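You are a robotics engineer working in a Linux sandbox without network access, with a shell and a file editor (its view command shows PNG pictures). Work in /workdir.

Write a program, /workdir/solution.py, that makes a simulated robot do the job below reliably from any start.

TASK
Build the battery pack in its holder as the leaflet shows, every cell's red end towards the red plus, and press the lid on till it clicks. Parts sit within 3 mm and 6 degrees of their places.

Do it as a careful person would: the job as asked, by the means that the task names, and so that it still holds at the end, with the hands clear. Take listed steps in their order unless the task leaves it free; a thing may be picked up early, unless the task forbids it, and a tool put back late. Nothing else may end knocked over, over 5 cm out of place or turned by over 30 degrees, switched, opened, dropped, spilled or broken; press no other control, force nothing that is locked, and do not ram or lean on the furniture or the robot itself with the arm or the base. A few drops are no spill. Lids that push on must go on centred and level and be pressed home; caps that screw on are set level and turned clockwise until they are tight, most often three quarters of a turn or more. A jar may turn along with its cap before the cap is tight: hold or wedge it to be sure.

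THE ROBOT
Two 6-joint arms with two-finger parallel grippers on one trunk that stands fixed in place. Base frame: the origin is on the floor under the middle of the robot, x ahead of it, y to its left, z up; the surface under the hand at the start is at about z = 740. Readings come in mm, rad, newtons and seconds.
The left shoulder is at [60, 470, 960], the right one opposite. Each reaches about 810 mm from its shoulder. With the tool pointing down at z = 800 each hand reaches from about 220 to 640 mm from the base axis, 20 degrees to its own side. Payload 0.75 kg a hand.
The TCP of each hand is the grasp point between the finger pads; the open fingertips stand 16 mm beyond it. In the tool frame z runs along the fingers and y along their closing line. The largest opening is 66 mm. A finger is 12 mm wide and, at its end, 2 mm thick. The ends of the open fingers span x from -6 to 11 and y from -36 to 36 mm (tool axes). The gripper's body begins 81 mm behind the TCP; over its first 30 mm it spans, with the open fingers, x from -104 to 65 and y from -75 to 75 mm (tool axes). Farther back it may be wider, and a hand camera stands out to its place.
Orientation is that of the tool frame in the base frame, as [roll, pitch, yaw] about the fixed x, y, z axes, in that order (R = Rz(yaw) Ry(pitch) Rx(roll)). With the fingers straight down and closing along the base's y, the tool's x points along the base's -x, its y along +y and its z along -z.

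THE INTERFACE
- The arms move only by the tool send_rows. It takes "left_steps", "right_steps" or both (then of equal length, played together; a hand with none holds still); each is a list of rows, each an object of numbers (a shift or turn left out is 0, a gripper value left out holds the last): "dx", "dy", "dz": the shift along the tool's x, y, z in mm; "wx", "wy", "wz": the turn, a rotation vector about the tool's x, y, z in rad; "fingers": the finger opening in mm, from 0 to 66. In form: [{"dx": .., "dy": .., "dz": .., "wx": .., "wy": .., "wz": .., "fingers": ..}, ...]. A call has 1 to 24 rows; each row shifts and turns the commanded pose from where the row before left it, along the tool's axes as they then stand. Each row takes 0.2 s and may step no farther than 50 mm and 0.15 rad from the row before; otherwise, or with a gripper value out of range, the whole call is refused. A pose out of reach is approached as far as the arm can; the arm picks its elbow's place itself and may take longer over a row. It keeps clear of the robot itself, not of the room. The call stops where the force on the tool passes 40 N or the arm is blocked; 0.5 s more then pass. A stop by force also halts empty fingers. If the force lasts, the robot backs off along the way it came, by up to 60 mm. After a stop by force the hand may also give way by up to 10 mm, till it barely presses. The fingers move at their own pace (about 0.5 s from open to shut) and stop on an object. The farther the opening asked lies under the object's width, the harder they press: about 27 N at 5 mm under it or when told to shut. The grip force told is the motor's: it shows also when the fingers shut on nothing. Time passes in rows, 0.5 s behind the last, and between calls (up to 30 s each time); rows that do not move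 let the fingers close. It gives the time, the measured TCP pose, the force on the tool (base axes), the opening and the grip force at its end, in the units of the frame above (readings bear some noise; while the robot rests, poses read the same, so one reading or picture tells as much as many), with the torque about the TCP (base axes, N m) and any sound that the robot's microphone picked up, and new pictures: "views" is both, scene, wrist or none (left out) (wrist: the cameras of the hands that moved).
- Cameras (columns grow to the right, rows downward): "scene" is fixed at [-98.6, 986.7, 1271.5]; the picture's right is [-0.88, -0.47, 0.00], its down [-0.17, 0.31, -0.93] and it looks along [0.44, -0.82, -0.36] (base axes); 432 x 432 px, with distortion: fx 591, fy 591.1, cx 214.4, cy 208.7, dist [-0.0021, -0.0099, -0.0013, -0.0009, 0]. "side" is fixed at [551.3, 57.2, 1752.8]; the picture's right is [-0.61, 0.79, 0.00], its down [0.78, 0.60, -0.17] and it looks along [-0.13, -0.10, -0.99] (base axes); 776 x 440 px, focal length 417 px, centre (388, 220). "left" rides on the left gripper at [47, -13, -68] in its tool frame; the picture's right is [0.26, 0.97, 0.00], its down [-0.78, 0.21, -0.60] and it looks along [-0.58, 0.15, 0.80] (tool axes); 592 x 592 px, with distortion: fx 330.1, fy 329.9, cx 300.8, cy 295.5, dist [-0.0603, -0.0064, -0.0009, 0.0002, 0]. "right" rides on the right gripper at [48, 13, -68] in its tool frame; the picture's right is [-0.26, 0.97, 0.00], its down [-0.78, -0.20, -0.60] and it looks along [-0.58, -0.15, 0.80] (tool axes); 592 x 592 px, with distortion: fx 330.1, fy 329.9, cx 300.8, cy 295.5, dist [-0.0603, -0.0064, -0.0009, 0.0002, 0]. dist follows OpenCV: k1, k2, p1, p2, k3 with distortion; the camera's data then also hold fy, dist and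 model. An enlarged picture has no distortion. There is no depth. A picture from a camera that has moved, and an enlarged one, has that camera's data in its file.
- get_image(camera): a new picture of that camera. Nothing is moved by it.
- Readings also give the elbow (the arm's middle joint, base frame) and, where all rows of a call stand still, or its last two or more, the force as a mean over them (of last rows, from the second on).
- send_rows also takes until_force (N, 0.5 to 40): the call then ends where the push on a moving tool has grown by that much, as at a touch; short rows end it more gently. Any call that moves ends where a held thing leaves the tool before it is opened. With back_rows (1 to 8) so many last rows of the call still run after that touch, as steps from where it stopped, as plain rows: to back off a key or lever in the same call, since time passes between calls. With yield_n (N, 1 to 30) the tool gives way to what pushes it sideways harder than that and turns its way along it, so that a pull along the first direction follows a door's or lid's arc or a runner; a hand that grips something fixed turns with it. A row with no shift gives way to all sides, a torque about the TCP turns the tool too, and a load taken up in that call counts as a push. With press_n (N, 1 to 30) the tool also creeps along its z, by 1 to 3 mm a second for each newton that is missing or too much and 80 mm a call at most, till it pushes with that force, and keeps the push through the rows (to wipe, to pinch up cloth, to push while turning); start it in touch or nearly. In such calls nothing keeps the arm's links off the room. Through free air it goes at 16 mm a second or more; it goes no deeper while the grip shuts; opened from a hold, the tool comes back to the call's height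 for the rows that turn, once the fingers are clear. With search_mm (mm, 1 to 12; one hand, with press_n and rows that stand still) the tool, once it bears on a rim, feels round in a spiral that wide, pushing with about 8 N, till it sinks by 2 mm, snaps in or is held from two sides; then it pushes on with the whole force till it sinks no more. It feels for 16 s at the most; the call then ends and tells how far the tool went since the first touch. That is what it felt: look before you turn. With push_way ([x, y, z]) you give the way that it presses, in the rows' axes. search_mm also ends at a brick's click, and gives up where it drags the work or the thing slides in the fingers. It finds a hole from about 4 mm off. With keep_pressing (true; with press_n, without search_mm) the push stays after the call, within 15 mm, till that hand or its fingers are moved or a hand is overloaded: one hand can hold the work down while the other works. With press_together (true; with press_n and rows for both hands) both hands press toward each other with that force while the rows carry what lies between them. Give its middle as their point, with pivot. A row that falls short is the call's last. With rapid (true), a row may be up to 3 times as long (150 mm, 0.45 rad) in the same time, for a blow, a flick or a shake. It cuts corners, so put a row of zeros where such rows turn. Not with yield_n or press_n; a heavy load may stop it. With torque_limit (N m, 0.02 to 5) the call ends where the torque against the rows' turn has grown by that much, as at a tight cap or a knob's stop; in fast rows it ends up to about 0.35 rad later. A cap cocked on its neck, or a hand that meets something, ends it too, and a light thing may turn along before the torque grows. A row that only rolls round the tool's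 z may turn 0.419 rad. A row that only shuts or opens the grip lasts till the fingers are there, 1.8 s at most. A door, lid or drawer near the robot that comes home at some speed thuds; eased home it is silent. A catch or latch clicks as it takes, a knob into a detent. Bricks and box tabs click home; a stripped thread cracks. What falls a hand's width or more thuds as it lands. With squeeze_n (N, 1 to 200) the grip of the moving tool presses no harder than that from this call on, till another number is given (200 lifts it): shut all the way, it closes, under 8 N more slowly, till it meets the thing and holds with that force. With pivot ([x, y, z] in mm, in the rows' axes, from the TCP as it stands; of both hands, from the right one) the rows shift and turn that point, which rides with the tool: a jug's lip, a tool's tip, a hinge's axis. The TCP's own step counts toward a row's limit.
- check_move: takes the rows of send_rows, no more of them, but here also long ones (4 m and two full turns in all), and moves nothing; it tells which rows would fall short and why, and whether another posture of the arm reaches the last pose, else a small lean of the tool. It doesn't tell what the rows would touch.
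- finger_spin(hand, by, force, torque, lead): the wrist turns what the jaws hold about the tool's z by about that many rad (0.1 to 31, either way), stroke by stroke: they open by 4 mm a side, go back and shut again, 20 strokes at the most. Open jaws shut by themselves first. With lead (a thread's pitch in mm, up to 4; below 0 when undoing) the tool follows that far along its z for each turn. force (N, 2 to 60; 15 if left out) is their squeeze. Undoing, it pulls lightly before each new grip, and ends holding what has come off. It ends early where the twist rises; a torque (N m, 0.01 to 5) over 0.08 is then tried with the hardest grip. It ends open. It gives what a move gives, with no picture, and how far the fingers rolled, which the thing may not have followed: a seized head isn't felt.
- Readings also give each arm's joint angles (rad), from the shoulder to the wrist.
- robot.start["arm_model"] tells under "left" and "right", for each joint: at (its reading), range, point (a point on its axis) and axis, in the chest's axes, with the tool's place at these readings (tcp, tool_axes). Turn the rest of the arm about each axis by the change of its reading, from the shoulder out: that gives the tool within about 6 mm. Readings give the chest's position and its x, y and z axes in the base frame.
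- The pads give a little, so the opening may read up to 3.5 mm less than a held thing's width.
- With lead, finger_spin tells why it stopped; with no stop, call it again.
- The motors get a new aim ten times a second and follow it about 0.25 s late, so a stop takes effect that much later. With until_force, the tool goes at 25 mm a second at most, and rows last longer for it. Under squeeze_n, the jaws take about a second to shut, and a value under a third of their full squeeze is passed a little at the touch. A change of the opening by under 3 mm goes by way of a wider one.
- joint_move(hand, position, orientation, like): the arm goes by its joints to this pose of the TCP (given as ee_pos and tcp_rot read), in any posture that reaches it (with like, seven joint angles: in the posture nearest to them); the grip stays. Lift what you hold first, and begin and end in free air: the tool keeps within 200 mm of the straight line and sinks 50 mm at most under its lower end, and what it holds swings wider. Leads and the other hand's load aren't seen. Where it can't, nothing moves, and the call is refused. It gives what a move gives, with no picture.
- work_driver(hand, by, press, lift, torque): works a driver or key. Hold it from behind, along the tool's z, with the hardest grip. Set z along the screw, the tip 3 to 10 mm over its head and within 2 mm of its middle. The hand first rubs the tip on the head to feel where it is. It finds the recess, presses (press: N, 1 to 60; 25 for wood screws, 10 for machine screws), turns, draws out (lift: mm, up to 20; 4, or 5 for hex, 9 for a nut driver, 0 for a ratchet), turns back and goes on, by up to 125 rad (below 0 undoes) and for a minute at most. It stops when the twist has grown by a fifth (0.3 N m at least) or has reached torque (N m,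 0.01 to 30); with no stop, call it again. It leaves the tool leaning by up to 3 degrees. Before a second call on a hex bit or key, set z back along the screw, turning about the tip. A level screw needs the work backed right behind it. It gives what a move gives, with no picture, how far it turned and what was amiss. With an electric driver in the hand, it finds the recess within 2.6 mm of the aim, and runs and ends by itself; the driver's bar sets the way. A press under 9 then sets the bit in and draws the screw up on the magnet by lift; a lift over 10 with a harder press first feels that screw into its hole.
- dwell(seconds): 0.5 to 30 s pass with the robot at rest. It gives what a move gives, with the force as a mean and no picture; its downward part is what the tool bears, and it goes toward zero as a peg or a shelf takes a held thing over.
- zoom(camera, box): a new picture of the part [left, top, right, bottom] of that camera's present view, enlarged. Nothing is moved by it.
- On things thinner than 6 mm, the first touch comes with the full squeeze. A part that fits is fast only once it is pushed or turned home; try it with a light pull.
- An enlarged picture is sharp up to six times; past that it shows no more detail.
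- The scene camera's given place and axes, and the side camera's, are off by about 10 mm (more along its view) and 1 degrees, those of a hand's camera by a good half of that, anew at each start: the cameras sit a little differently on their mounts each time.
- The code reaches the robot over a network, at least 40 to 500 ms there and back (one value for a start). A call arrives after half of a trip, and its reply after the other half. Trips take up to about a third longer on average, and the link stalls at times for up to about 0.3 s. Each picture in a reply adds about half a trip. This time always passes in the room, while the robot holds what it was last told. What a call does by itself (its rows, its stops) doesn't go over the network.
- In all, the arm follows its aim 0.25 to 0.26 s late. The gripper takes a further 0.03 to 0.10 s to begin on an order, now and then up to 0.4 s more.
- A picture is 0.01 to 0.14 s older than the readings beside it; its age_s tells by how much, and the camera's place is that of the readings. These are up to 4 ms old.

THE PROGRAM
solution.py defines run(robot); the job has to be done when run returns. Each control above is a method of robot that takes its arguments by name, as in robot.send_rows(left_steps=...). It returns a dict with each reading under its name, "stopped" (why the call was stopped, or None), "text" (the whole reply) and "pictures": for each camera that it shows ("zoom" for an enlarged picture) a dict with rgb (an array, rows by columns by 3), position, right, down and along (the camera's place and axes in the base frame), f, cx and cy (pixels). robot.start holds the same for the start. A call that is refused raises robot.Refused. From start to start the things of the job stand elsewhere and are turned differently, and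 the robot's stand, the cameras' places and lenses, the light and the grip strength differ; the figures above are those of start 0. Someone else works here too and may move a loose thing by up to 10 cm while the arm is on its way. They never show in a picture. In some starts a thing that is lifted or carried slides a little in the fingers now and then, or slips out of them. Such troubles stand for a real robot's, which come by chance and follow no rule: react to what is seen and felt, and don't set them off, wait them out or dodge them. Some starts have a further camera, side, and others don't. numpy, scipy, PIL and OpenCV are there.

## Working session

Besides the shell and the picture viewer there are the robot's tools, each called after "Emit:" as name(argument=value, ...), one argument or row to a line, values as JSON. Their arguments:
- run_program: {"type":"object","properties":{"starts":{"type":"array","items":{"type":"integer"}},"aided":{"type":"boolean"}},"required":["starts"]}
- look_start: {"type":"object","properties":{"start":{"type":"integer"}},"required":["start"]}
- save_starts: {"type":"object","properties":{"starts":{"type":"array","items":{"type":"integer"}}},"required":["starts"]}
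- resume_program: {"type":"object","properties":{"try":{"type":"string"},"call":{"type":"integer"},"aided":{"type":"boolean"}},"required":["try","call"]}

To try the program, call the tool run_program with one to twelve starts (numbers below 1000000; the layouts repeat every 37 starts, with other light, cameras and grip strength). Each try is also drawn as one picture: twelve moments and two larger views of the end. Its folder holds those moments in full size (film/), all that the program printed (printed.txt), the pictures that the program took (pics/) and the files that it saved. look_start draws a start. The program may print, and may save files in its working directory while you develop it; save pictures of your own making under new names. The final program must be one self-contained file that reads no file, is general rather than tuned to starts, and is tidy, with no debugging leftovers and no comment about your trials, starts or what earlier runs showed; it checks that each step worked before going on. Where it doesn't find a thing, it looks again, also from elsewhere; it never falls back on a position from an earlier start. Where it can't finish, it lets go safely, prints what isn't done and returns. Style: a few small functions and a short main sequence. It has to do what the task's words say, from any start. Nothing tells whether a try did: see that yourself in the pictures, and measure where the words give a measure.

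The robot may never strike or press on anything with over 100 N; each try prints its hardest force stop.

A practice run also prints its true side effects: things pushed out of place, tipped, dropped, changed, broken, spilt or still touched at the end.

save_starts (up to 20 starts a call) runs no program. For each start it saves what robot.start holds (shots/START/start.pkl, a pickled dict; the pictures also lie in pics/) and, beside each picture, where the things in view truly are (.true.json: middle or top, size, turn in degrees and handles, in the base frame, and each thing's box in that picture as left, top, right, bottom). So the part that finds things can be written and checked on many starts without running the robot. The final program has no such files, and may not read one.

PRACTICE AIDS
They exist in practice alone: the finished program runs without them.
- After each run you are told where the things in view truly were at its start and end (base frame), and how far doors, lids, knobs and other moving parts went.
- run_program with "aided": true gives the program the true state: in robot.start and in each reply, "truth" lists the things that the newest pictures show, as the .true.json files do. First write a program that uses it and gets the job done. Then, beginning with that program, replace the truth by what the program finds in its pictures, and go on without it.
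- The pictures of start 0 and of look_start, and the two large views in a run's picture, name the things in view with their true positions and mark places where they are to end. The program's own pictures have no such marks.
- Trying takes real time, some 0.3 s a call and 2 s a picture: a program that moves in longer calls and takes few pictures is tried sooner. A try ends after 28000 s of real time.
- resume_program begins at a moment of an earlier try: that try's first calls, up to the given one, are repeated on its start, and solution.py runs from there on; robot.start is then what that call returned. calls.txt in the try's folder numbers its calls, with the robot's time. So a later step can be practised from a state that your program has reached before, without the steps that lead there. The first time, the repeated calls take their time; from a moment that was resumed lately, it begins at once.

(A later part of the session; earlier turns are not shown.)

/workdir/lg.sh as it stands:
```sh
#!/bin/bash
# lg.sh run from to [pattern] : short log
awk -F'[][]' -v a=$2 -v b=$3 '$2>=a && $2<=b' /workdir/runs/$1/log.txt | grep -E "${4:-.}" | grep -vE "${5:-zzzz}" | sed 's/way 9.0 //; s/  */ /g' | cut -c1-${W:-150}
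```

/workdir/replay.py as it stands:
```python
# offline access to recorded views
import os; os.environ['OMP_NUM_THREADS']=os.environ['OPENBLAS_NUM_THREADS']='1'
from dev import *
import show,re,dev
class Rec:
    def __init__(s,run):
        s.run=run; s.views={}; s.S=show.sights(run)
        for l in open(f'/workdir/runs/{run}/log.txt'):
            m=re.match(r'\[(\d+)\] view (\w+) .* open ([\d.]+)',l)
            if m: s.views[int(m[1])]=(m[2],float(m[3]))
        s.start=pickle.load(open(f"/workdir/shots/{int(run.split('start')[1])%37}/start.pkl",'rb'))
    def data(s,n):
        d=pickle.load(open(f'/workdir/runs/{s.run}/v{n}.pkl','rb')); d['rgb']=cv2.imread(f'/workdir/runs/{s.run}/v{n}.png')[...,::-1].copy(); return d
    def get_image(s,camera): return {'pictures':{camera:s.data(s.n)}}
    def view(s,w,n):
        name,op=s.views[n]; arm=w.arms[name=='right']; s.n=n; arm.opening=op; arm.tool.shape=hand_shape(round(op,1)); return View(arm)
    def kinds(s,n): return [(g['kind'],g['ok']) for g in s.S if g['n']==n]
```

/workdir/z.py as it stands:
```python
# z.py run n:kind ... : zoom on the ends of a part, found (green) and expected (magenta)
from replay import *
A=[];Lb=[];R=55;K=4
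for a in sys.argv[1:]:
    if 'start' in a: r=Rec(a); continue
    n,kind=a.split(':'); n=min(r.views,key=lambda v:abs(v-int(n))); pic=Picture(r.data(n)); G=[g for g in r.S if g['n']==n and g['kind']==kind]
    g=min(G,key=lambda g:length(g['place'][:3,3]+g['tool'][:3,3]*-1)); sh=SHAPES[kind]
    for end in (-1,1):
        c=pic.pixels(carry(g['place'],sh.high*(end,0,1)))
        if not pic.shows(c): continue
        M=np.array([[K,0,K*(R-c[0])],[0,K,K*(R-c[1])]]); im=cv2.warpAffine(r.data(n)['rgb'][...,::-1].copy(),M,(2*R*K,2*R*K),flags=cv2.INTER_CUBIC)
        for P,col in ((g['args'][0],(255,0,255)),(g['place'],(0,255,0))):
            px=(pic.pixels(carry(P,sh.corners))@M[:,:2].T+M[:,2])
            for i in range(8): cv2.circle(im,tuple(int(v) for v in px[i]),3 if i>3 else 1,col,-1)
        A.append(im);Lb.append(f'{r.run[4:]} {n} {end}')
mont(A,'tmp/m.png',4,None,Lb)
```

View /workdir/tmp/m.png

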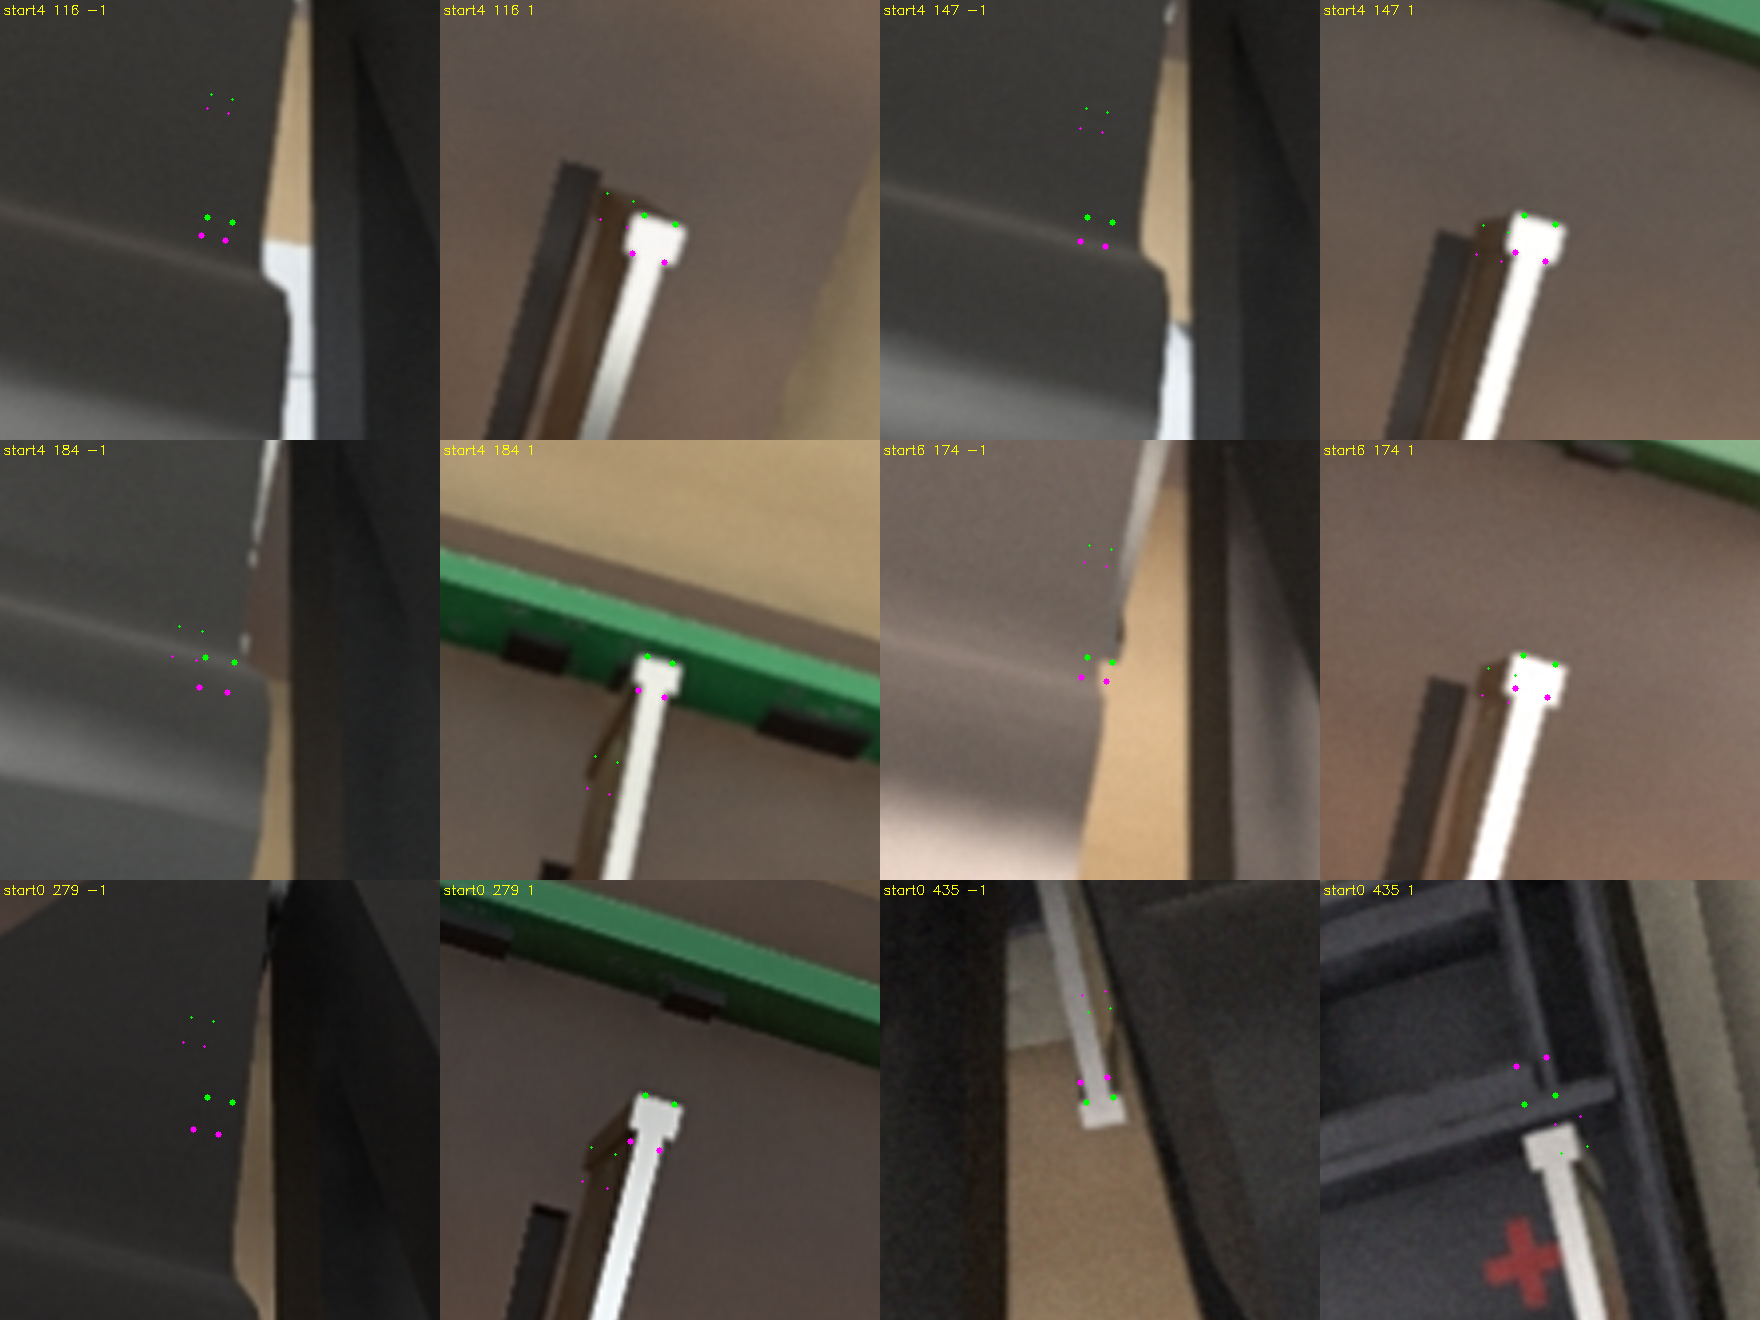

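```bash
cd /workdir && W=140 ./lg.sh 020_start4 102 116 . "holder|shell"; W=140 ./lg.sh 020_start0 414 435 "plate|grasp| F " ; python z.py 020_start4 106:plate 137:plate 020_start0 269:plate 420:plate && echo ok
```

```text
[102] view left tool (549.7 95.2 810.4 | -177.6 -28.9 -91.1) open 66.0
[102] PLAN plate 0.75 left at (404.9 261.5 755.0 | -0.0 0.0 -2.7) grip (-5.2 0.0 18.4 | 0.0 7.0 180.0) direct True
[105] F l t257 miss 6 3 7 -2 -3 -1 | lag 3 -6 -1 1 2 3 | F [ 4. -1. 6.] step 57 -562 983 -603 -289 -4383 
[107] view left tool (394.6 260.5 805.2 | -179.8 -6.5 -3.2) open 66.0
[107] see plate 0.97/28 (405.1 263.3 755.6 | 0.0 0.1 -2.5) [0.07 1.77 0.58 0.03 0.06 0.12]
[109] F l t261 miss 2 2 3 1 -2 6 | lag 5 -7 -6 4 3 2 | F [ 2. -2. 5.] step -10 53 2 -6 -68 9 
[109] square [ 1.29 -0.48 -0.96 -0. 0.1 0.24]
[110] S l t262 miss 4 2 -1 -1 1 3 | lag 6 -6 -8 2 5 2 | F [ 2. -2. 4.] step -3 6 1 -2 -9 0 [-1.2 0.41 0.15]
[111] S l t263 miss -1 -1 1 3 2 -4 | lag 2 -9 8 3 -3 0 | F [-11. 6. 3.] step -4 11 -7 0 1 -2 [-0.12 -0.67 0.42]
[112] S l t264 miss 1 1 -2 0 2 3 | lag -2 -8 5 3 1 -1 | F [-9. 6. 4.] step 2 7 -3 -1 0 2 [-0. 0.56 -0.15]
[113] grasp plate 2.0 (-4.9 0.0 18.6 | 0.0 6.6 180.0) was (-4.9 -0.4 18.6 | -0.4 6.6 -179.6)
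[114] F l t267 miss 1 -3 -3 -2 3 5 | lag -1 26 6 -5 -2 9 | F [-1. 0. -9.] step 0 -35 -2 6 38 -7 
[115] F l t269 miss 1 -3 -4 -4 6 8 | lag 0 25 5 -7 1 12 | F [-2. 1. -9.] step 0 -45 -6 9 53 -14 
[116] view left tool (399.6 260.6 810.0 | -179.5 -6.5 -2.0) open 2.0
[116] shifted 0.65 0.83
[116] see plate 0.83/13 (406.5 260.5 791.1 | 0.7 1.2 -2.1) [ 1.95 -0.06 -0.42 0.24 1.18 -0.11]
[116] easiest 0.47 (549.1 190.2 759.9 | -0.0 -0.0 -0.3)
[414] NOT plate 0.00/0 (498.4 96.8 760.6 | -4.4 0.2 0.0) [ 0. 0. -0. -0. -0. 0.]
[414] NOT plate 0.00/0 (498.1 27.9 760.9 | -3.0 -0.1 -0.1) [ 0. 0. -0. -0. -0. -0.]
[414] NOT plate 0.00/0 (497.8 -41.0 760.8 | 0.2 0.2 -0.4) [ 0. -0. -0. 0. -0. 0.]
[414] see plate 0.84/27 (352.4 26.1 749.0 | -0.9 0.2 80.3) [ 0.53 1.7 0.01 -0.9 0.17 0.26]
[414] rest plate True [ 0.35 1.21 0.02 -0.9 0.18 0.25]
[414] PLAN plate 0.69 right at (352.9 25.9 749.0 | -0.9 0.2 80.2) grip (-8.8 0.0 17.9 | 0.0 21.0 180.0) direct True
[416] F l t703 miss 1 17 3 4 -2 2 | lag 5 18 -6 7 -8 6 | F [10. -4. 2.] step -613 -1064 715 -250 505 -2155 
[418] F r t711 miss -4 -6 -2 -21 2 9 | lag -7 -11 -10 -23 7 14 | F [2. 1. 5.] step 690 1098 -781 195 -666 2588 
[420] see plate 0.82/28 (357.6 26.0 748.5 | -0.9 0.1 80.2) [ 0.88 -4.6 -0.64 -0.02 -0.03 -0.05]
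[422] F r t716 miss -3 -1 -8 -6 0 3 | lag 0 -6 1 -9 5 7 | F [ -9. -12. 4.] step -6 61 -12 35 -44 -29 
[423] S r t718 miss -2 2 2 -2 1 1 | lag -5 13 -5 -5 6 1 | F [ 5. 7. -0.] step 3 0 13 2 -10 0 [-2.43 0.9 1.64]
[424] S r t719 miss 1 0 1 -2 3 0 | lag -2 2 -6 -4 7 4 | F [3. 4. 2.] step 3 0 10 5 -22 0 [-1.13 -0.92 -1.1 ]
[425] S r t720 miss 0 -3 0 4 0 -2 | lag -1 -8 7 2 -3 2 | F [ -9. -13. 4.] step 0 9 -10 0 0 0 [ 1.51 -0.16 -1.2 ]
[426] S r t721 miss 0 3 -4 1 2 2 | lag 1 -2 1 -1 3 6 | F [ -7. -10. 4.] step 0 4 -1 0 0 -3 [ 0.65 -0.1 1.17]
[427] S r t722 miss -1 -1 1 1 -1 0 | lag 2 -5 6 -2 3 5 | F [ -8. -12. 6.] step 0 5 -1 0 0 -3 [0.08 0.46 0.66]
[428] grasp plate 2.0 (-7.9 0.0 17.7 | 0.0 21.4 180.0) was (-7.9 -1.4 17.7 | 0.4 21.4 179.9)
[429] F r t724 miss -1 1 -1 0 -7 -1 | lag 0 43 1 3 -12 -5 | F [ 4. 8. -9.] step 0 -28 0 -8 27 10 
[430] F r t726 miss 2 0 -1 -3 -2 3 | lag 2 41 8 0 -7 -1 | F [ 1. 3. -8.] step 0 -39 -2 -11 48 15 
[431] NOT plate 0.00/0 (498.4 96.7 760.6 | -4.4 0.2 0.0) [ 0. 0. -0. -0. 0. 0.]
[431] NOT plate 0.00/0 (498.0 27.8 760.9 | -3.0 -0.1 -0.1) [ 0. -0. -0. 0. -0. -0.]
[431] NOT plate 0.00/0 (497.7 -41.1 760.8 | 0.2 0.2 -0.5) [ 0. -0. -0. -0. -0. 0.]
[431] see plate 0.62/11 (361.4 27.6 783.6 | -1.2 0.1 79.7) [ 0. -0.08 -0.09 0.25 0.14 -0.14]
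[434] F r t741 miss -1 3 3 3 -1 6 | lag 2 -2 -6 6 5 2 | F [-3. -2. 5.] step -188 -4 -30 -554 148 -4729 
[435] NOT plate 0.00/0 (499.8 96.5 760.6 | -4.5 0.2 0.1) [ 0. 0. -0. -0. 0. -0.]
[435] see plate 0.98/6 (499.7 27.5 760.7 | -3.0 -0.2 -0.0) [ 0.03 0.03 -0.22 0.04 -0.13 -0.04]
[435] see plate 0.92/19 (499.6 -41.6 760.3 | 0.2 -0.1 -0.3) [ 0.07 -0.2 -0.45 0.01 -0.2 0.04]
[435] see plate 0.88/11 (496.4 -109.2 788.8 | -0.0 0.6 -0.6) [-2.07 0.02 -0.82 -0.1 -0.32 0.08]
ok
```

View /workdir/tmp/m.png

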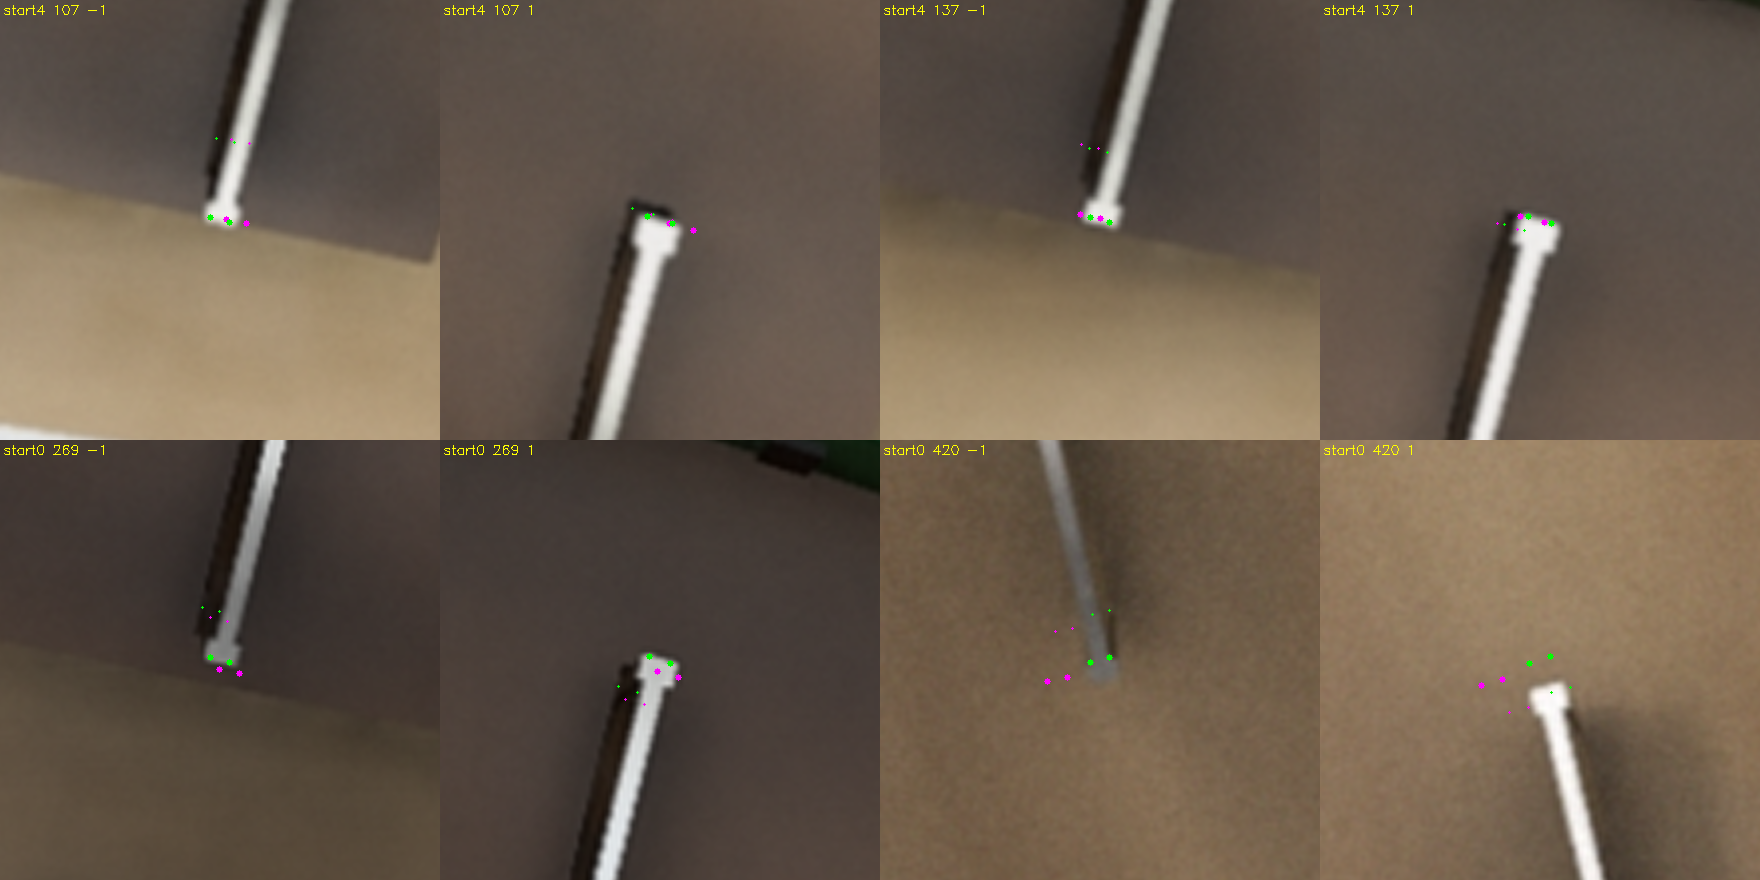

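```bash
cd /workdir && W=230 ./lg.sh 020_start28 925 1100 "lid|press|TEXT|above|down|table|shifted|shell" | cut -c1-210 | head -50; tail -5 runs/020_start28/printed.txt | cut -c1-300
```

```text
[925] see shell 0.51/154 (453.8 -66.3 748.5 | -0.0 -0.1 -91.3) [-0.11 0.05 0.15 -0.05 0.01 -0.03]
[925] LOST lid (692.8 193.7 739.8 | -0.1 -0.2 -160.9)
[929] see lid 0.87/98 way 0.6 (692.9 193.6 739.6 | -0.2 -0.4 -161.0) 
[929] NOT lid 0.09/90 way 0.9 (707.9 261.4 740.3 | 0.1 -0.1 -91.1) 
[929] PLAN lid 12.11 left at (693.0 193.6 739.8 | -0.1 -0.3 -161.0) grip (61.9 -1.2 33.8 | 7.3 34.8 4.2) direct False
[933] see lid 0.68/110 (693.3 195.1 740.2 | -0.9 -0.3 -161.1) [-0.85 -1.36 0.46 -0.78 0.03 -0.11]
[942] grasp lid 13.3 (62.4 0.0 34.4 | 0.0 35.3 0.0) was (62.4 -2.5 34.3 | 7.4 35.1 3.7)
[945] NOT shell 0.00/0 (453.7 -66.4 748.4 | -0.0 -0.1 -91.3) [ 0. -0. -0. -0. -0. -0.]
[945] shifted 0.29 0.58
[945] see lid 0.58/59 (694.9 194.6 768.0 | 3.9 -0.4 -160.9) [-0.01 0.08 -5.22 -1.13 -0.05 0.53]
[949] NOT shell 0.00/0 (453.8 -66.4 748.4 | -0.0 -0.1 -91.3) [-0. 0.07 0.02 0. -0. 0. ]
[949] see lid 0.53/59 (291.3 -71.8 757.2 | 0.5 -1.3 79.1) [-0. 0.12 0.1 0.31 -0.42 -0.16]
[954] table [-0.07 -0.59 1.22 0.16 -0.43 -0.15]
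[959] see shell 0.48/20 (453.9 -66.4 748.5 | 0.0 -0.1 -91.3) [ 0.01 0.23 0.06 0.01 -0. -0. ]
[959] see lid 0.82/116 (294.8 -73.2 740.0 | 1.6 -0.1 79.9) [ 1.02 -1.72 -0.01 1.56 -0.08 -0.13]
[959] rest lid True [ 0.88 -1.55 0.08 1.55 -0.04 -0.12]
[959] PLAN lid 1.49 right at (294.6 -73.3 740.1 | 1.5 -0.0 79.9) grip (7.1 0.0 35.0 | 0.0 14.0 0.0) direct True
[963] see lid 0.76/126 (295.5 -73.6 739.8 | 0.3 0.3 79.8) [-0.17 -0.97 -0.29 -1.26 0.32 -0.06]
[971] grasp lid 12.9 (6.6 0.0 34.5 | 0.0 14.2 0.0) was (6.6 0.2 34.5 | -1.0 14.2 -0.3)
[974] see shell 0.70/20 (453.9 -66.7 748.4 | 0.0 -0.1 -91.3) [-0.03 0.01 0.01 0. -0.01 0.03]
[974] see lid 0.80/75 (295.3 -72.2 773.6 | -0.5 -0.1 79.9) [-0.8 0.36 -0.4 -0.13 0.06 -0.02]
[977] see shell 0.70/33 (453.7 -66.7 748.4 | -0.0 -0.1 -91.3) [ 0.27 -0.15 -0.07 -0.02 -0.01 -0.03]
[977] see lid 0.68/75 (380.4 -68.6 780.6 | -0.8 -0.2 -91.0) [ 0.12 0.09 -0.06 -0.21 0.06 -0. ]
[979] NOT shell 0.00/0 (454.1 -66.5 748.4 | -0.0 -0.1 -91.3) [ 0. -0. -0. -0. -0. -0.]
[979] see lid 0.69/75 (453.6 -67.8 770.3 | -0.2 -0.1 -91.1) [ 0.09 0.05 -0.02 -0.12 0.03 -0.01]
[985] above [-0.02 -0.28 1.98 0.19 -0.22 -0.13]
[988] down 5.5 [-0.19 0.69 -3.39 0.42 -0.17 -0.13]
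[989] TEXT ['-']
[989] press 6 (-1.1 1.7 8.0 | 0.5 0.1 -0.3) [-10.0, -11.5, 10.6] [-0.13, 0.13, 0.09] [-2.95 -1.22 -4.72 -0.07 -8.56 0.54] 12.9
[990] TEXT ['-']
[990] press 12 (-1.6 2.2 7.7 | 0.6 0.2 -0.2) [-10.5, -12.8, 16.4] [-0.05, 0.13, 0.08] [ -3.16 -0.26 -4.99 1.16 -11.77 -2.27] 12.9
[991] TEXT ['heard: snap']
[991] press 20 (-1.1 2.1 6.3 | 0.5 0.1 -0.0) [-11.0, -13.0, 21.6] [0.02, 0.08, 0.1] [ -3.96 2.78 -6.22 1.67 -10.44 -5.72] 12.9
[992] TEXT ['stops so far: 1, the hardest at 40 N', 'stopped in row 4 (right hand): the force on the tool passed its limit at 40 N (the readings are from after the stop); the commanded pose is now the measured 
[992] press 30 (-1.3 1.6 6.4 | 0.4 0.1 0.0) [2.0, 2.2, 3.5] [0.29, -0.25, 0.05] [0. 0. 0. 0. 0. 0.] 12.9
[993] TEXT ['stops so far: 1, the hardest at 40 N']
[994] TEXT ['stops so far: 1, the hardest at 40 N']
[995] TEXT ['stops so far: 1, the hardest at 40 N']
[996] TEXT ['stops so far: 1, the hardest at 40 N']
[997] NOT shell 0.00/0 (454.1 -66.5 748.4 | 0.0 -0.1 -91.3) [ 0. -0. -0. -0. 0. -0.]
[997] see lid 0.88/132 (453.8 -65.8 755.5 | -0.2 -0.1 -91.3) [-0.72 -0.4 0.1 -0.2 0.03 -0.03]
[997] rest lid True [-0.51 -0.3 0.07 -0.19 0.03 -0.03]
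[997] shell True True (454.1 -66.4 748.4 | 0.0 -0.1 -91.3) (0.0 0.0 0.0 | 0.0 0.0 0.0)
[997] lid True False (453.8 -65.9 755.5 | -0.2 -0.1 -91.3) 
  File "solution.py", line 1361, in install
    raise Trouble(f"a {kind} could not be put in")
<run_path>.Trouble: a lid could not be put in

seated 17 calls 997
```

```bash
cd /workdir && ls && wc -l src/* && cat src/a_math.py src/b_shapes.py
```

```text
a15.py
a16.py
a17.py
ba.pkl
ba.py
ba2.py
ba3.py
ba3x.py
ba4.py
c1.py
c2.py
c3.py
c4.py
c5.py
c6.py
cal1.py
cmp.py
crop.py
dev.py
devlog.py
e1.py
ex.py
geo.pkl
geo.py
gfit.py
kin.py
lay.pkl
lay.py
lays.py
lfit.py
lg.sh
m1.py
m2.py
m3.py
m4.py
m5.py
mk.sh
mock.py
mock2.py
mont.py
old
orth.py
pics
plant.py
replay.py
runs
sec.py
shots
show.py
solution.py
src
src_v1
src_v2
src_v3
st.py
start0
sub.py
t.py
t10.py
t11.py
t2.py
t3.py
t4.py
t5.py
t6.py
t7.py
t8.py
t9.py
tmp
top.py
tp2.py
tplan.py
tri.py
tsim.py
z.py
   96 src/a_math.py
  153 src/b_shapes.py
  223 src/c_sight.py
   98 src/d_world.py
   67 src/e_kin.py
  188 src/f_arm.py
   60 src/f_world.py
  178 src/g_look.py
   92 src/h_plan.py
  222 src/i_hands.py
 1377 total
"""Builds the battery pack: shell, plates, electronics, cells and lid.

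The hand cameras match the known shapes of the parts against their pictures.
One Kalman filter holds where the parts are and how far the arms read wrong.
A planner chooses hand, grip and lean, and puts a part down on the way where
no single grip reaches both ends. Units are mm, rad and newtons.
"""
import functools
import itertools

import cv2
import numpy as np
from scipy.linalg import block_diag
from scipy.ndimage import maximum_filter1d
from scipy.spatial import ConvexHull
from scipy.spatial.transform import Rotation

TABLE = 740.0
DEG = np.pi / 180


class Trouble(Exception):
    """A step that could not be done."""


class Setback(Trouble):
    """A step that went wrong but can be begun again."""


# ---------------------------------------------------------------- poses

def spin(axis, angle):
    """Rotation matrices about the x, y or z axis (0, 1, 2)."""
    i, j = (axis + 1) % 3, (axis + 2) % 3
    turn = np.zeros(np.shape(angle) + (3, 3))
    turn[..., axis, axis] = 1
    turn[..., i, i] = turn[..., j, j] = np.cos(angle)
    turn[..., j, i] = np.sin(angle)
    turn[..., i, j] = -np.sin(angle)
    return turn


def rigid(turn, place):
    frame = np.zeros(np.shape(turn)[:-2] + (4, 4))
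    frame[..., :3, :3], frame[..., :3, 3], frame[..., 3, 3] = turn, place, 1
    return frame


def pose(x=0, y=0, z=0, yaw=0.0, pitch=0.0, roll=0.0):
    return rigid(spin(2, yaw) @ spin(1, pitch) @ spin(0, roll), (x, y, z))


def nudge(twist):
    """The pose of a shift and a rotation vector."""
    return rigid(Rotation.from_rotvec(twist[3:]).as_matrix(), twist[:3])


def between(start, end):
    """The shift and rotation vector from one pose to another, in the first one's axes."""
    step = inverse(start) @ end
    return np.r_[step[:3, 3], Rotation.from_matrix(step[:3, :3]).as_rotvec()]


def inverse(frame):
    back = frame[:3, :3].T
    return rigid(back, -back @ frame[:3, 3])


def carry(frame, points):
    """Points in the axes of a frame, or of each of many frames, given in the axes around it."""
    if frame.ndim == 2:
        return points @ frame[:3, :3].T.copy() + frame[:3, 3]
    return points @ np.swapaxes(frame[..., :3, :3], -1, -2).copy() + frame[..., None, :3, 3]


def adjoint(frame):
    turn, out = frame[:3, :3], np.zeros((6, 6))
    out[:3, :3] = out[3:, 3:] = turn
    out[:3, 3:] = np.cross(frame[:3, 3], turn.T).T
    return out


def heading(frame):
    return np.arctan2(frame[1, 0], frame[0, 0])


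def length(vectors):
    return np.linalg.norm(vectors, axis=-1)


def raised(frame, height):
    return pose(z=height) @ frame


DOWN = pose(pitch=np.pi)


# ---------------------------------------------------------------- shapes

def rectangle(x0, x1, y0, y1, z):
    return np.array([[x0, y0, z], [x1, y0, z], [x1, y1, z], [x0, y1, z]], float)


def block(x0, x1, y0, y1, z0, z1):
    return np.r_[rectangle(x0, x1, y0, y1, z0), rectangle(x0, x1, y0, y1, z1)]


def ring(x, y, z, radius, sides=12):
    angle = np.arange(sides) * 2 * np.pi / sides
    return np.c_[x + radius * np.cos(angle), y + radius * np.sin(angle), np.full(sides, z)]


def barrel(*rings):
    """Corners of a round body along x, from its (x, radius) pairs."""
    return np.concatenate([ring(0, 0, x, radius, 24)[:, [2, 0, 1]] for x, radius in rings])


def cross(x, y, z, arm, half):
    quarter = np.array([[arm, -half, 0], [arm, half, 0], [half, half, 0]])
    return np.concatenate([quarter @ spin(2, k * np.pi / 2).T for k in range(4)]) + (x, y, z)


def sides(loop, keep=slice(None)):
    """The edges of a flat loop that runs anticlockwise as seen from outside."""
    normal = np.cross(loop, np.roll(loop, -1, 0)).sum(0)
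    normals = np.broadcast_to(normal / length(normal), loop.shape)
    return np.stack([loop, np.roll(loop, -1, 0), normals], 1)[keep]


class Shape:
    """Convex solids, with the look that their outlines and edges have on the inside.

    A patch (length, width, height, look) is what stands out from above, and
    marks (points, look) tell one end from the other.
    """

    def __init__(self, solids, outlines=(), edges=(), patch=None, marks=None):
        self.solids, self.outlines, self.edges = solids, outlines, edges
        self.patch, self.marks = patch, marks
        self.faces = [np.unique(ConvexHull(s).equations.round(5), axis=0) for s in solids]
        self.low, self.high = np.concatenate(solids).min(0), np.concatenate(solids).max(0)
        self.corners = block(*np.c_[self.low, self.high].ravel())


PITCH, LANE, RADIUS = 69.3, 22.28, 9.1
BASE, FLOOR, RIB, WALL = 8.0, 2.5, 11.6, 12.5
LID_TOP, BAR_TOP = 17.3, 27.4
TIP = np.array([3.3, 0, 16])
RISES = (0, 2, 4, 7, 10, 14, 19, 26, 35, 45, 55)
FINGER_POINTS = 4 * len(RISES)
ALONG, ACROSS = [0, 2], [1, 3]


def holder_shape():
    rims = [(-108, 108, -53.5, -47.9), (-108, 25.5, 47.9, 53.5), (67, 108, 47.9, 53.5),
            (-116.2, -110.6, -48, 48), (110.6, 116.2, -48, 48)]
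    edges = [(sides(rectangle(-132, 132, -62.6, 62.6, BASE), ALONG), "pale"),
             (sides(rectangle(-140.3, 140.3, -54, 54, BASE), ACROSS), "pale"),
             (sides(cross(128.25, 0, BASE + .6, 8.1, 2.1)), "red"),
             (sides(rectangle(-130.35, -126.15, -8.1, 8.1, BASE + .6)), "dark")]
    edges += [(sides(ring(x, y, BASE + 1.6, 3.55)), "blue") for x in (-129.3, 129.3) for y in (-50, 50)]
    edges += [(sides(rectangle(*rim, BASE + 6.1), ALONG if k < 3 else ACROSS), "light")
              for k, rim in enumerate(rims)]
    solids = [block(-140.3, 140.3, -62.6, 62.6, 0, BASE)] + [block(*rim, BASE, BASE + 6.1) for rim in rims]
    return Shape(solids, [], edges, (280, 125, BASE, "beige"), (ring(128.25, 0, BASE, 1), "red"))


def shell_shape():
    ribs = [(x - 31.7, x + 31.7, y - .6, y + .6, RIB) for x in (-PITCH, 0, PITCH) for y in (-LANE, 0)]
    walls = [(-105, 105, *y, WALL) for y in ((-44.9, -43.7), (21.5, 23.15), (43.7, 44.9))]
    ends = [(x - .4, x + .4, -44, 44, WALL) for x in (-106.8, 106.8)]
    stops = [(x - .6, x + .6, 24, 43, 10.5) for x in (-97.5, 17.2, 29.1, 63.45, 76.3, 100.6)]
    clamps = [(x - 4.1, x + 4.1, *y, 10.5) for x in (-88.7, 8.2) for y in ((24, 31), (35.9, 43))]
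    cheeks = [(78, 99, *y, 10.5) for y in ((24, 26.8), (39.9, 43))]
    pluses = [(24.15 + x, y, FLOOR + .1) for x in (-PITCH, 0, PITCH) for y in LANE * np.arange(-1.5, 1)]
    edges = [(sides(rectangle(*top), keep), "light")
             for tops, keep in ((ribs + walls, ALONG), (stops + clamps, ACROSS),
                                (clamps[::2] + cheeks[:1], [2]), (clamps[1::2] + cheeks[1:], [0]))
             for top in tops]
    edges += [(sides(cross(*plus, 4.1, 1.1)), "red") for plus in pluses]
    solids = [block(-107.4, 107.4, -45.5, 45.5, 0, FLOOR), block(26.5, 65, 45.5, 52.5, 0, 5)]
    for x0, x1, y0, y1, z in ribs + walls + ends + stops + clamps + cheeks:
        solids.append(np.r_[rectangle(x0, x1, y0, y1, z),
                            block(x0 - .7, x1 + .7, y0 - .7, y1 + .7, FLOOR, z - 1.5)])
    outline = np.r_[block(-107.6, 107.6, -45.7, 45.7, 0, WALL - 2), rectangle(-107.1, 107.1, -44.9, 44.9, WALL)]
    return Shape(solids, [(outline, "dark")], edges, (215, 91, 8, "dark"), (np.array(pluses), "red"))


def plate_shape():
    edges = [(sides(rectangle(-28, 28, -1, 1, 9), ALONG), "light"),
             (sides(rectangle(28, 31, -1.5, 1.5, 9), [0, 1, 2]), "light"),
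             (sides(rectangle(-31, -28, -1.5, 1.5, 9), [0, 2, 3]), "light")]
    return Shape([block(-31, 31, -1, 1, -9, 9)], [], edges, (62, 2, 9, "light"))


def brick_shape(long, wide, high, look):
    body = block(-long / 2, long / 2, -wide / 2, wide / 2, -high / 2, high / 2)
    return Shape([body], [], [(sides(body[4:]), look)], (long, wide, high / 2, look))


def connector_shape():
    body = block(-15, 15, -9, 9, -9, 9)
    return Shape([body], [(body, "blue")], [], (32, 20, 2, "blue"))


def cell_shape():
    green = barrel((-32.5, RADIUS - .7), (-31.7, RADIUS), (20.6, RADIUS))
    red = barrel((20.6, RADIUS), (31.7, RADIUS), (32.5, RADIUS - .7))
    cap = np.array([[x, y, 8] for x in (24, 26, 28) for y in (-4, 0, 4)])
    return Shape([barrel((-32.4, RADIUS - .1), (32.4, RADIUS - .1))], [(green, "green"), (red, "red")],
                 [], (65, 18, 0, "vivid"), (cap, "red"))


def lid_shape():
    body, bar = block(-110.5, 110.5, -47.8, 47.8, 0, LID_TOP), block(-69.4, 69.4, -6.9, 6.9, LID_TOP, BAR_TOP)
    label = np.array([[x, y, LID_TOP] for x in range(-75, 75, 2) for y in range(-38, -17, 3)])
    return Shape([body, bar], [(body, "dark")], [(sides(bar[4:]), "light")],
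                 (222, 98, 9, "dark"), (label, "light"))


def finger_section(side, opening, rise):
    """The corners of a finger so far above its tip."""
    return np.array([[x, side * (opening / 2 + y), TIP[2] - rise] for x in (-1.7 - .35 * rise, 8.5 + .2 * rise)
                     for y in (.096 * rise, 1.77 + .443 * rise)])


@functools.cache
def hand_shape(opening):
    wedges, roots = [], []
    for side in (1, -1):
        wedges.append(np.r_[finger_section(side, opening, 0), finger_section(side, opening, 55)])
        back = [[x, side * (opening / 2 + y), z] for x, z, out in ((-26, -80, 40), (28, -80, 40), (27, -45, 28))
                for y in (5.5, out)]
        roots.append(np.r_[wedges[-1][4:], back])
    return Shape(wedges + roots, [(wedge, "dark") for wedge in wedges])


def hand_points(opening):
    """Points on the fingers, the cameras and the rail, which must stay clear of things."""
    fingers = [finger_section(side, opening, rise)[1::2] for side in (1, -1) for rise in RISES]
    body = [(x, y, z) for x, z, half in ((-104, -94, 22), (-80, -88, 22), (65, -56, 30), (45, -56, 30),
                                         (70, -85, 30), (-25, -81, 75), (30, -81, 75), (-45, -200, 45), (45, -200, 45))
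            for y in np.linspace(-half, half, 5)]
    return np.concatenate(fingers + [body])


SHAPES = {"holder": holder_shape(), "shell": shell_shape(), "plate": plate_shape(),
          "board": brick_shape(110, 3, 18, "green"), "connector": connector_shape(),
          "cutout": brick_shape(20, 10, 17, "white"), "cell": cell_shape(), "lid": lid_shape()}
```

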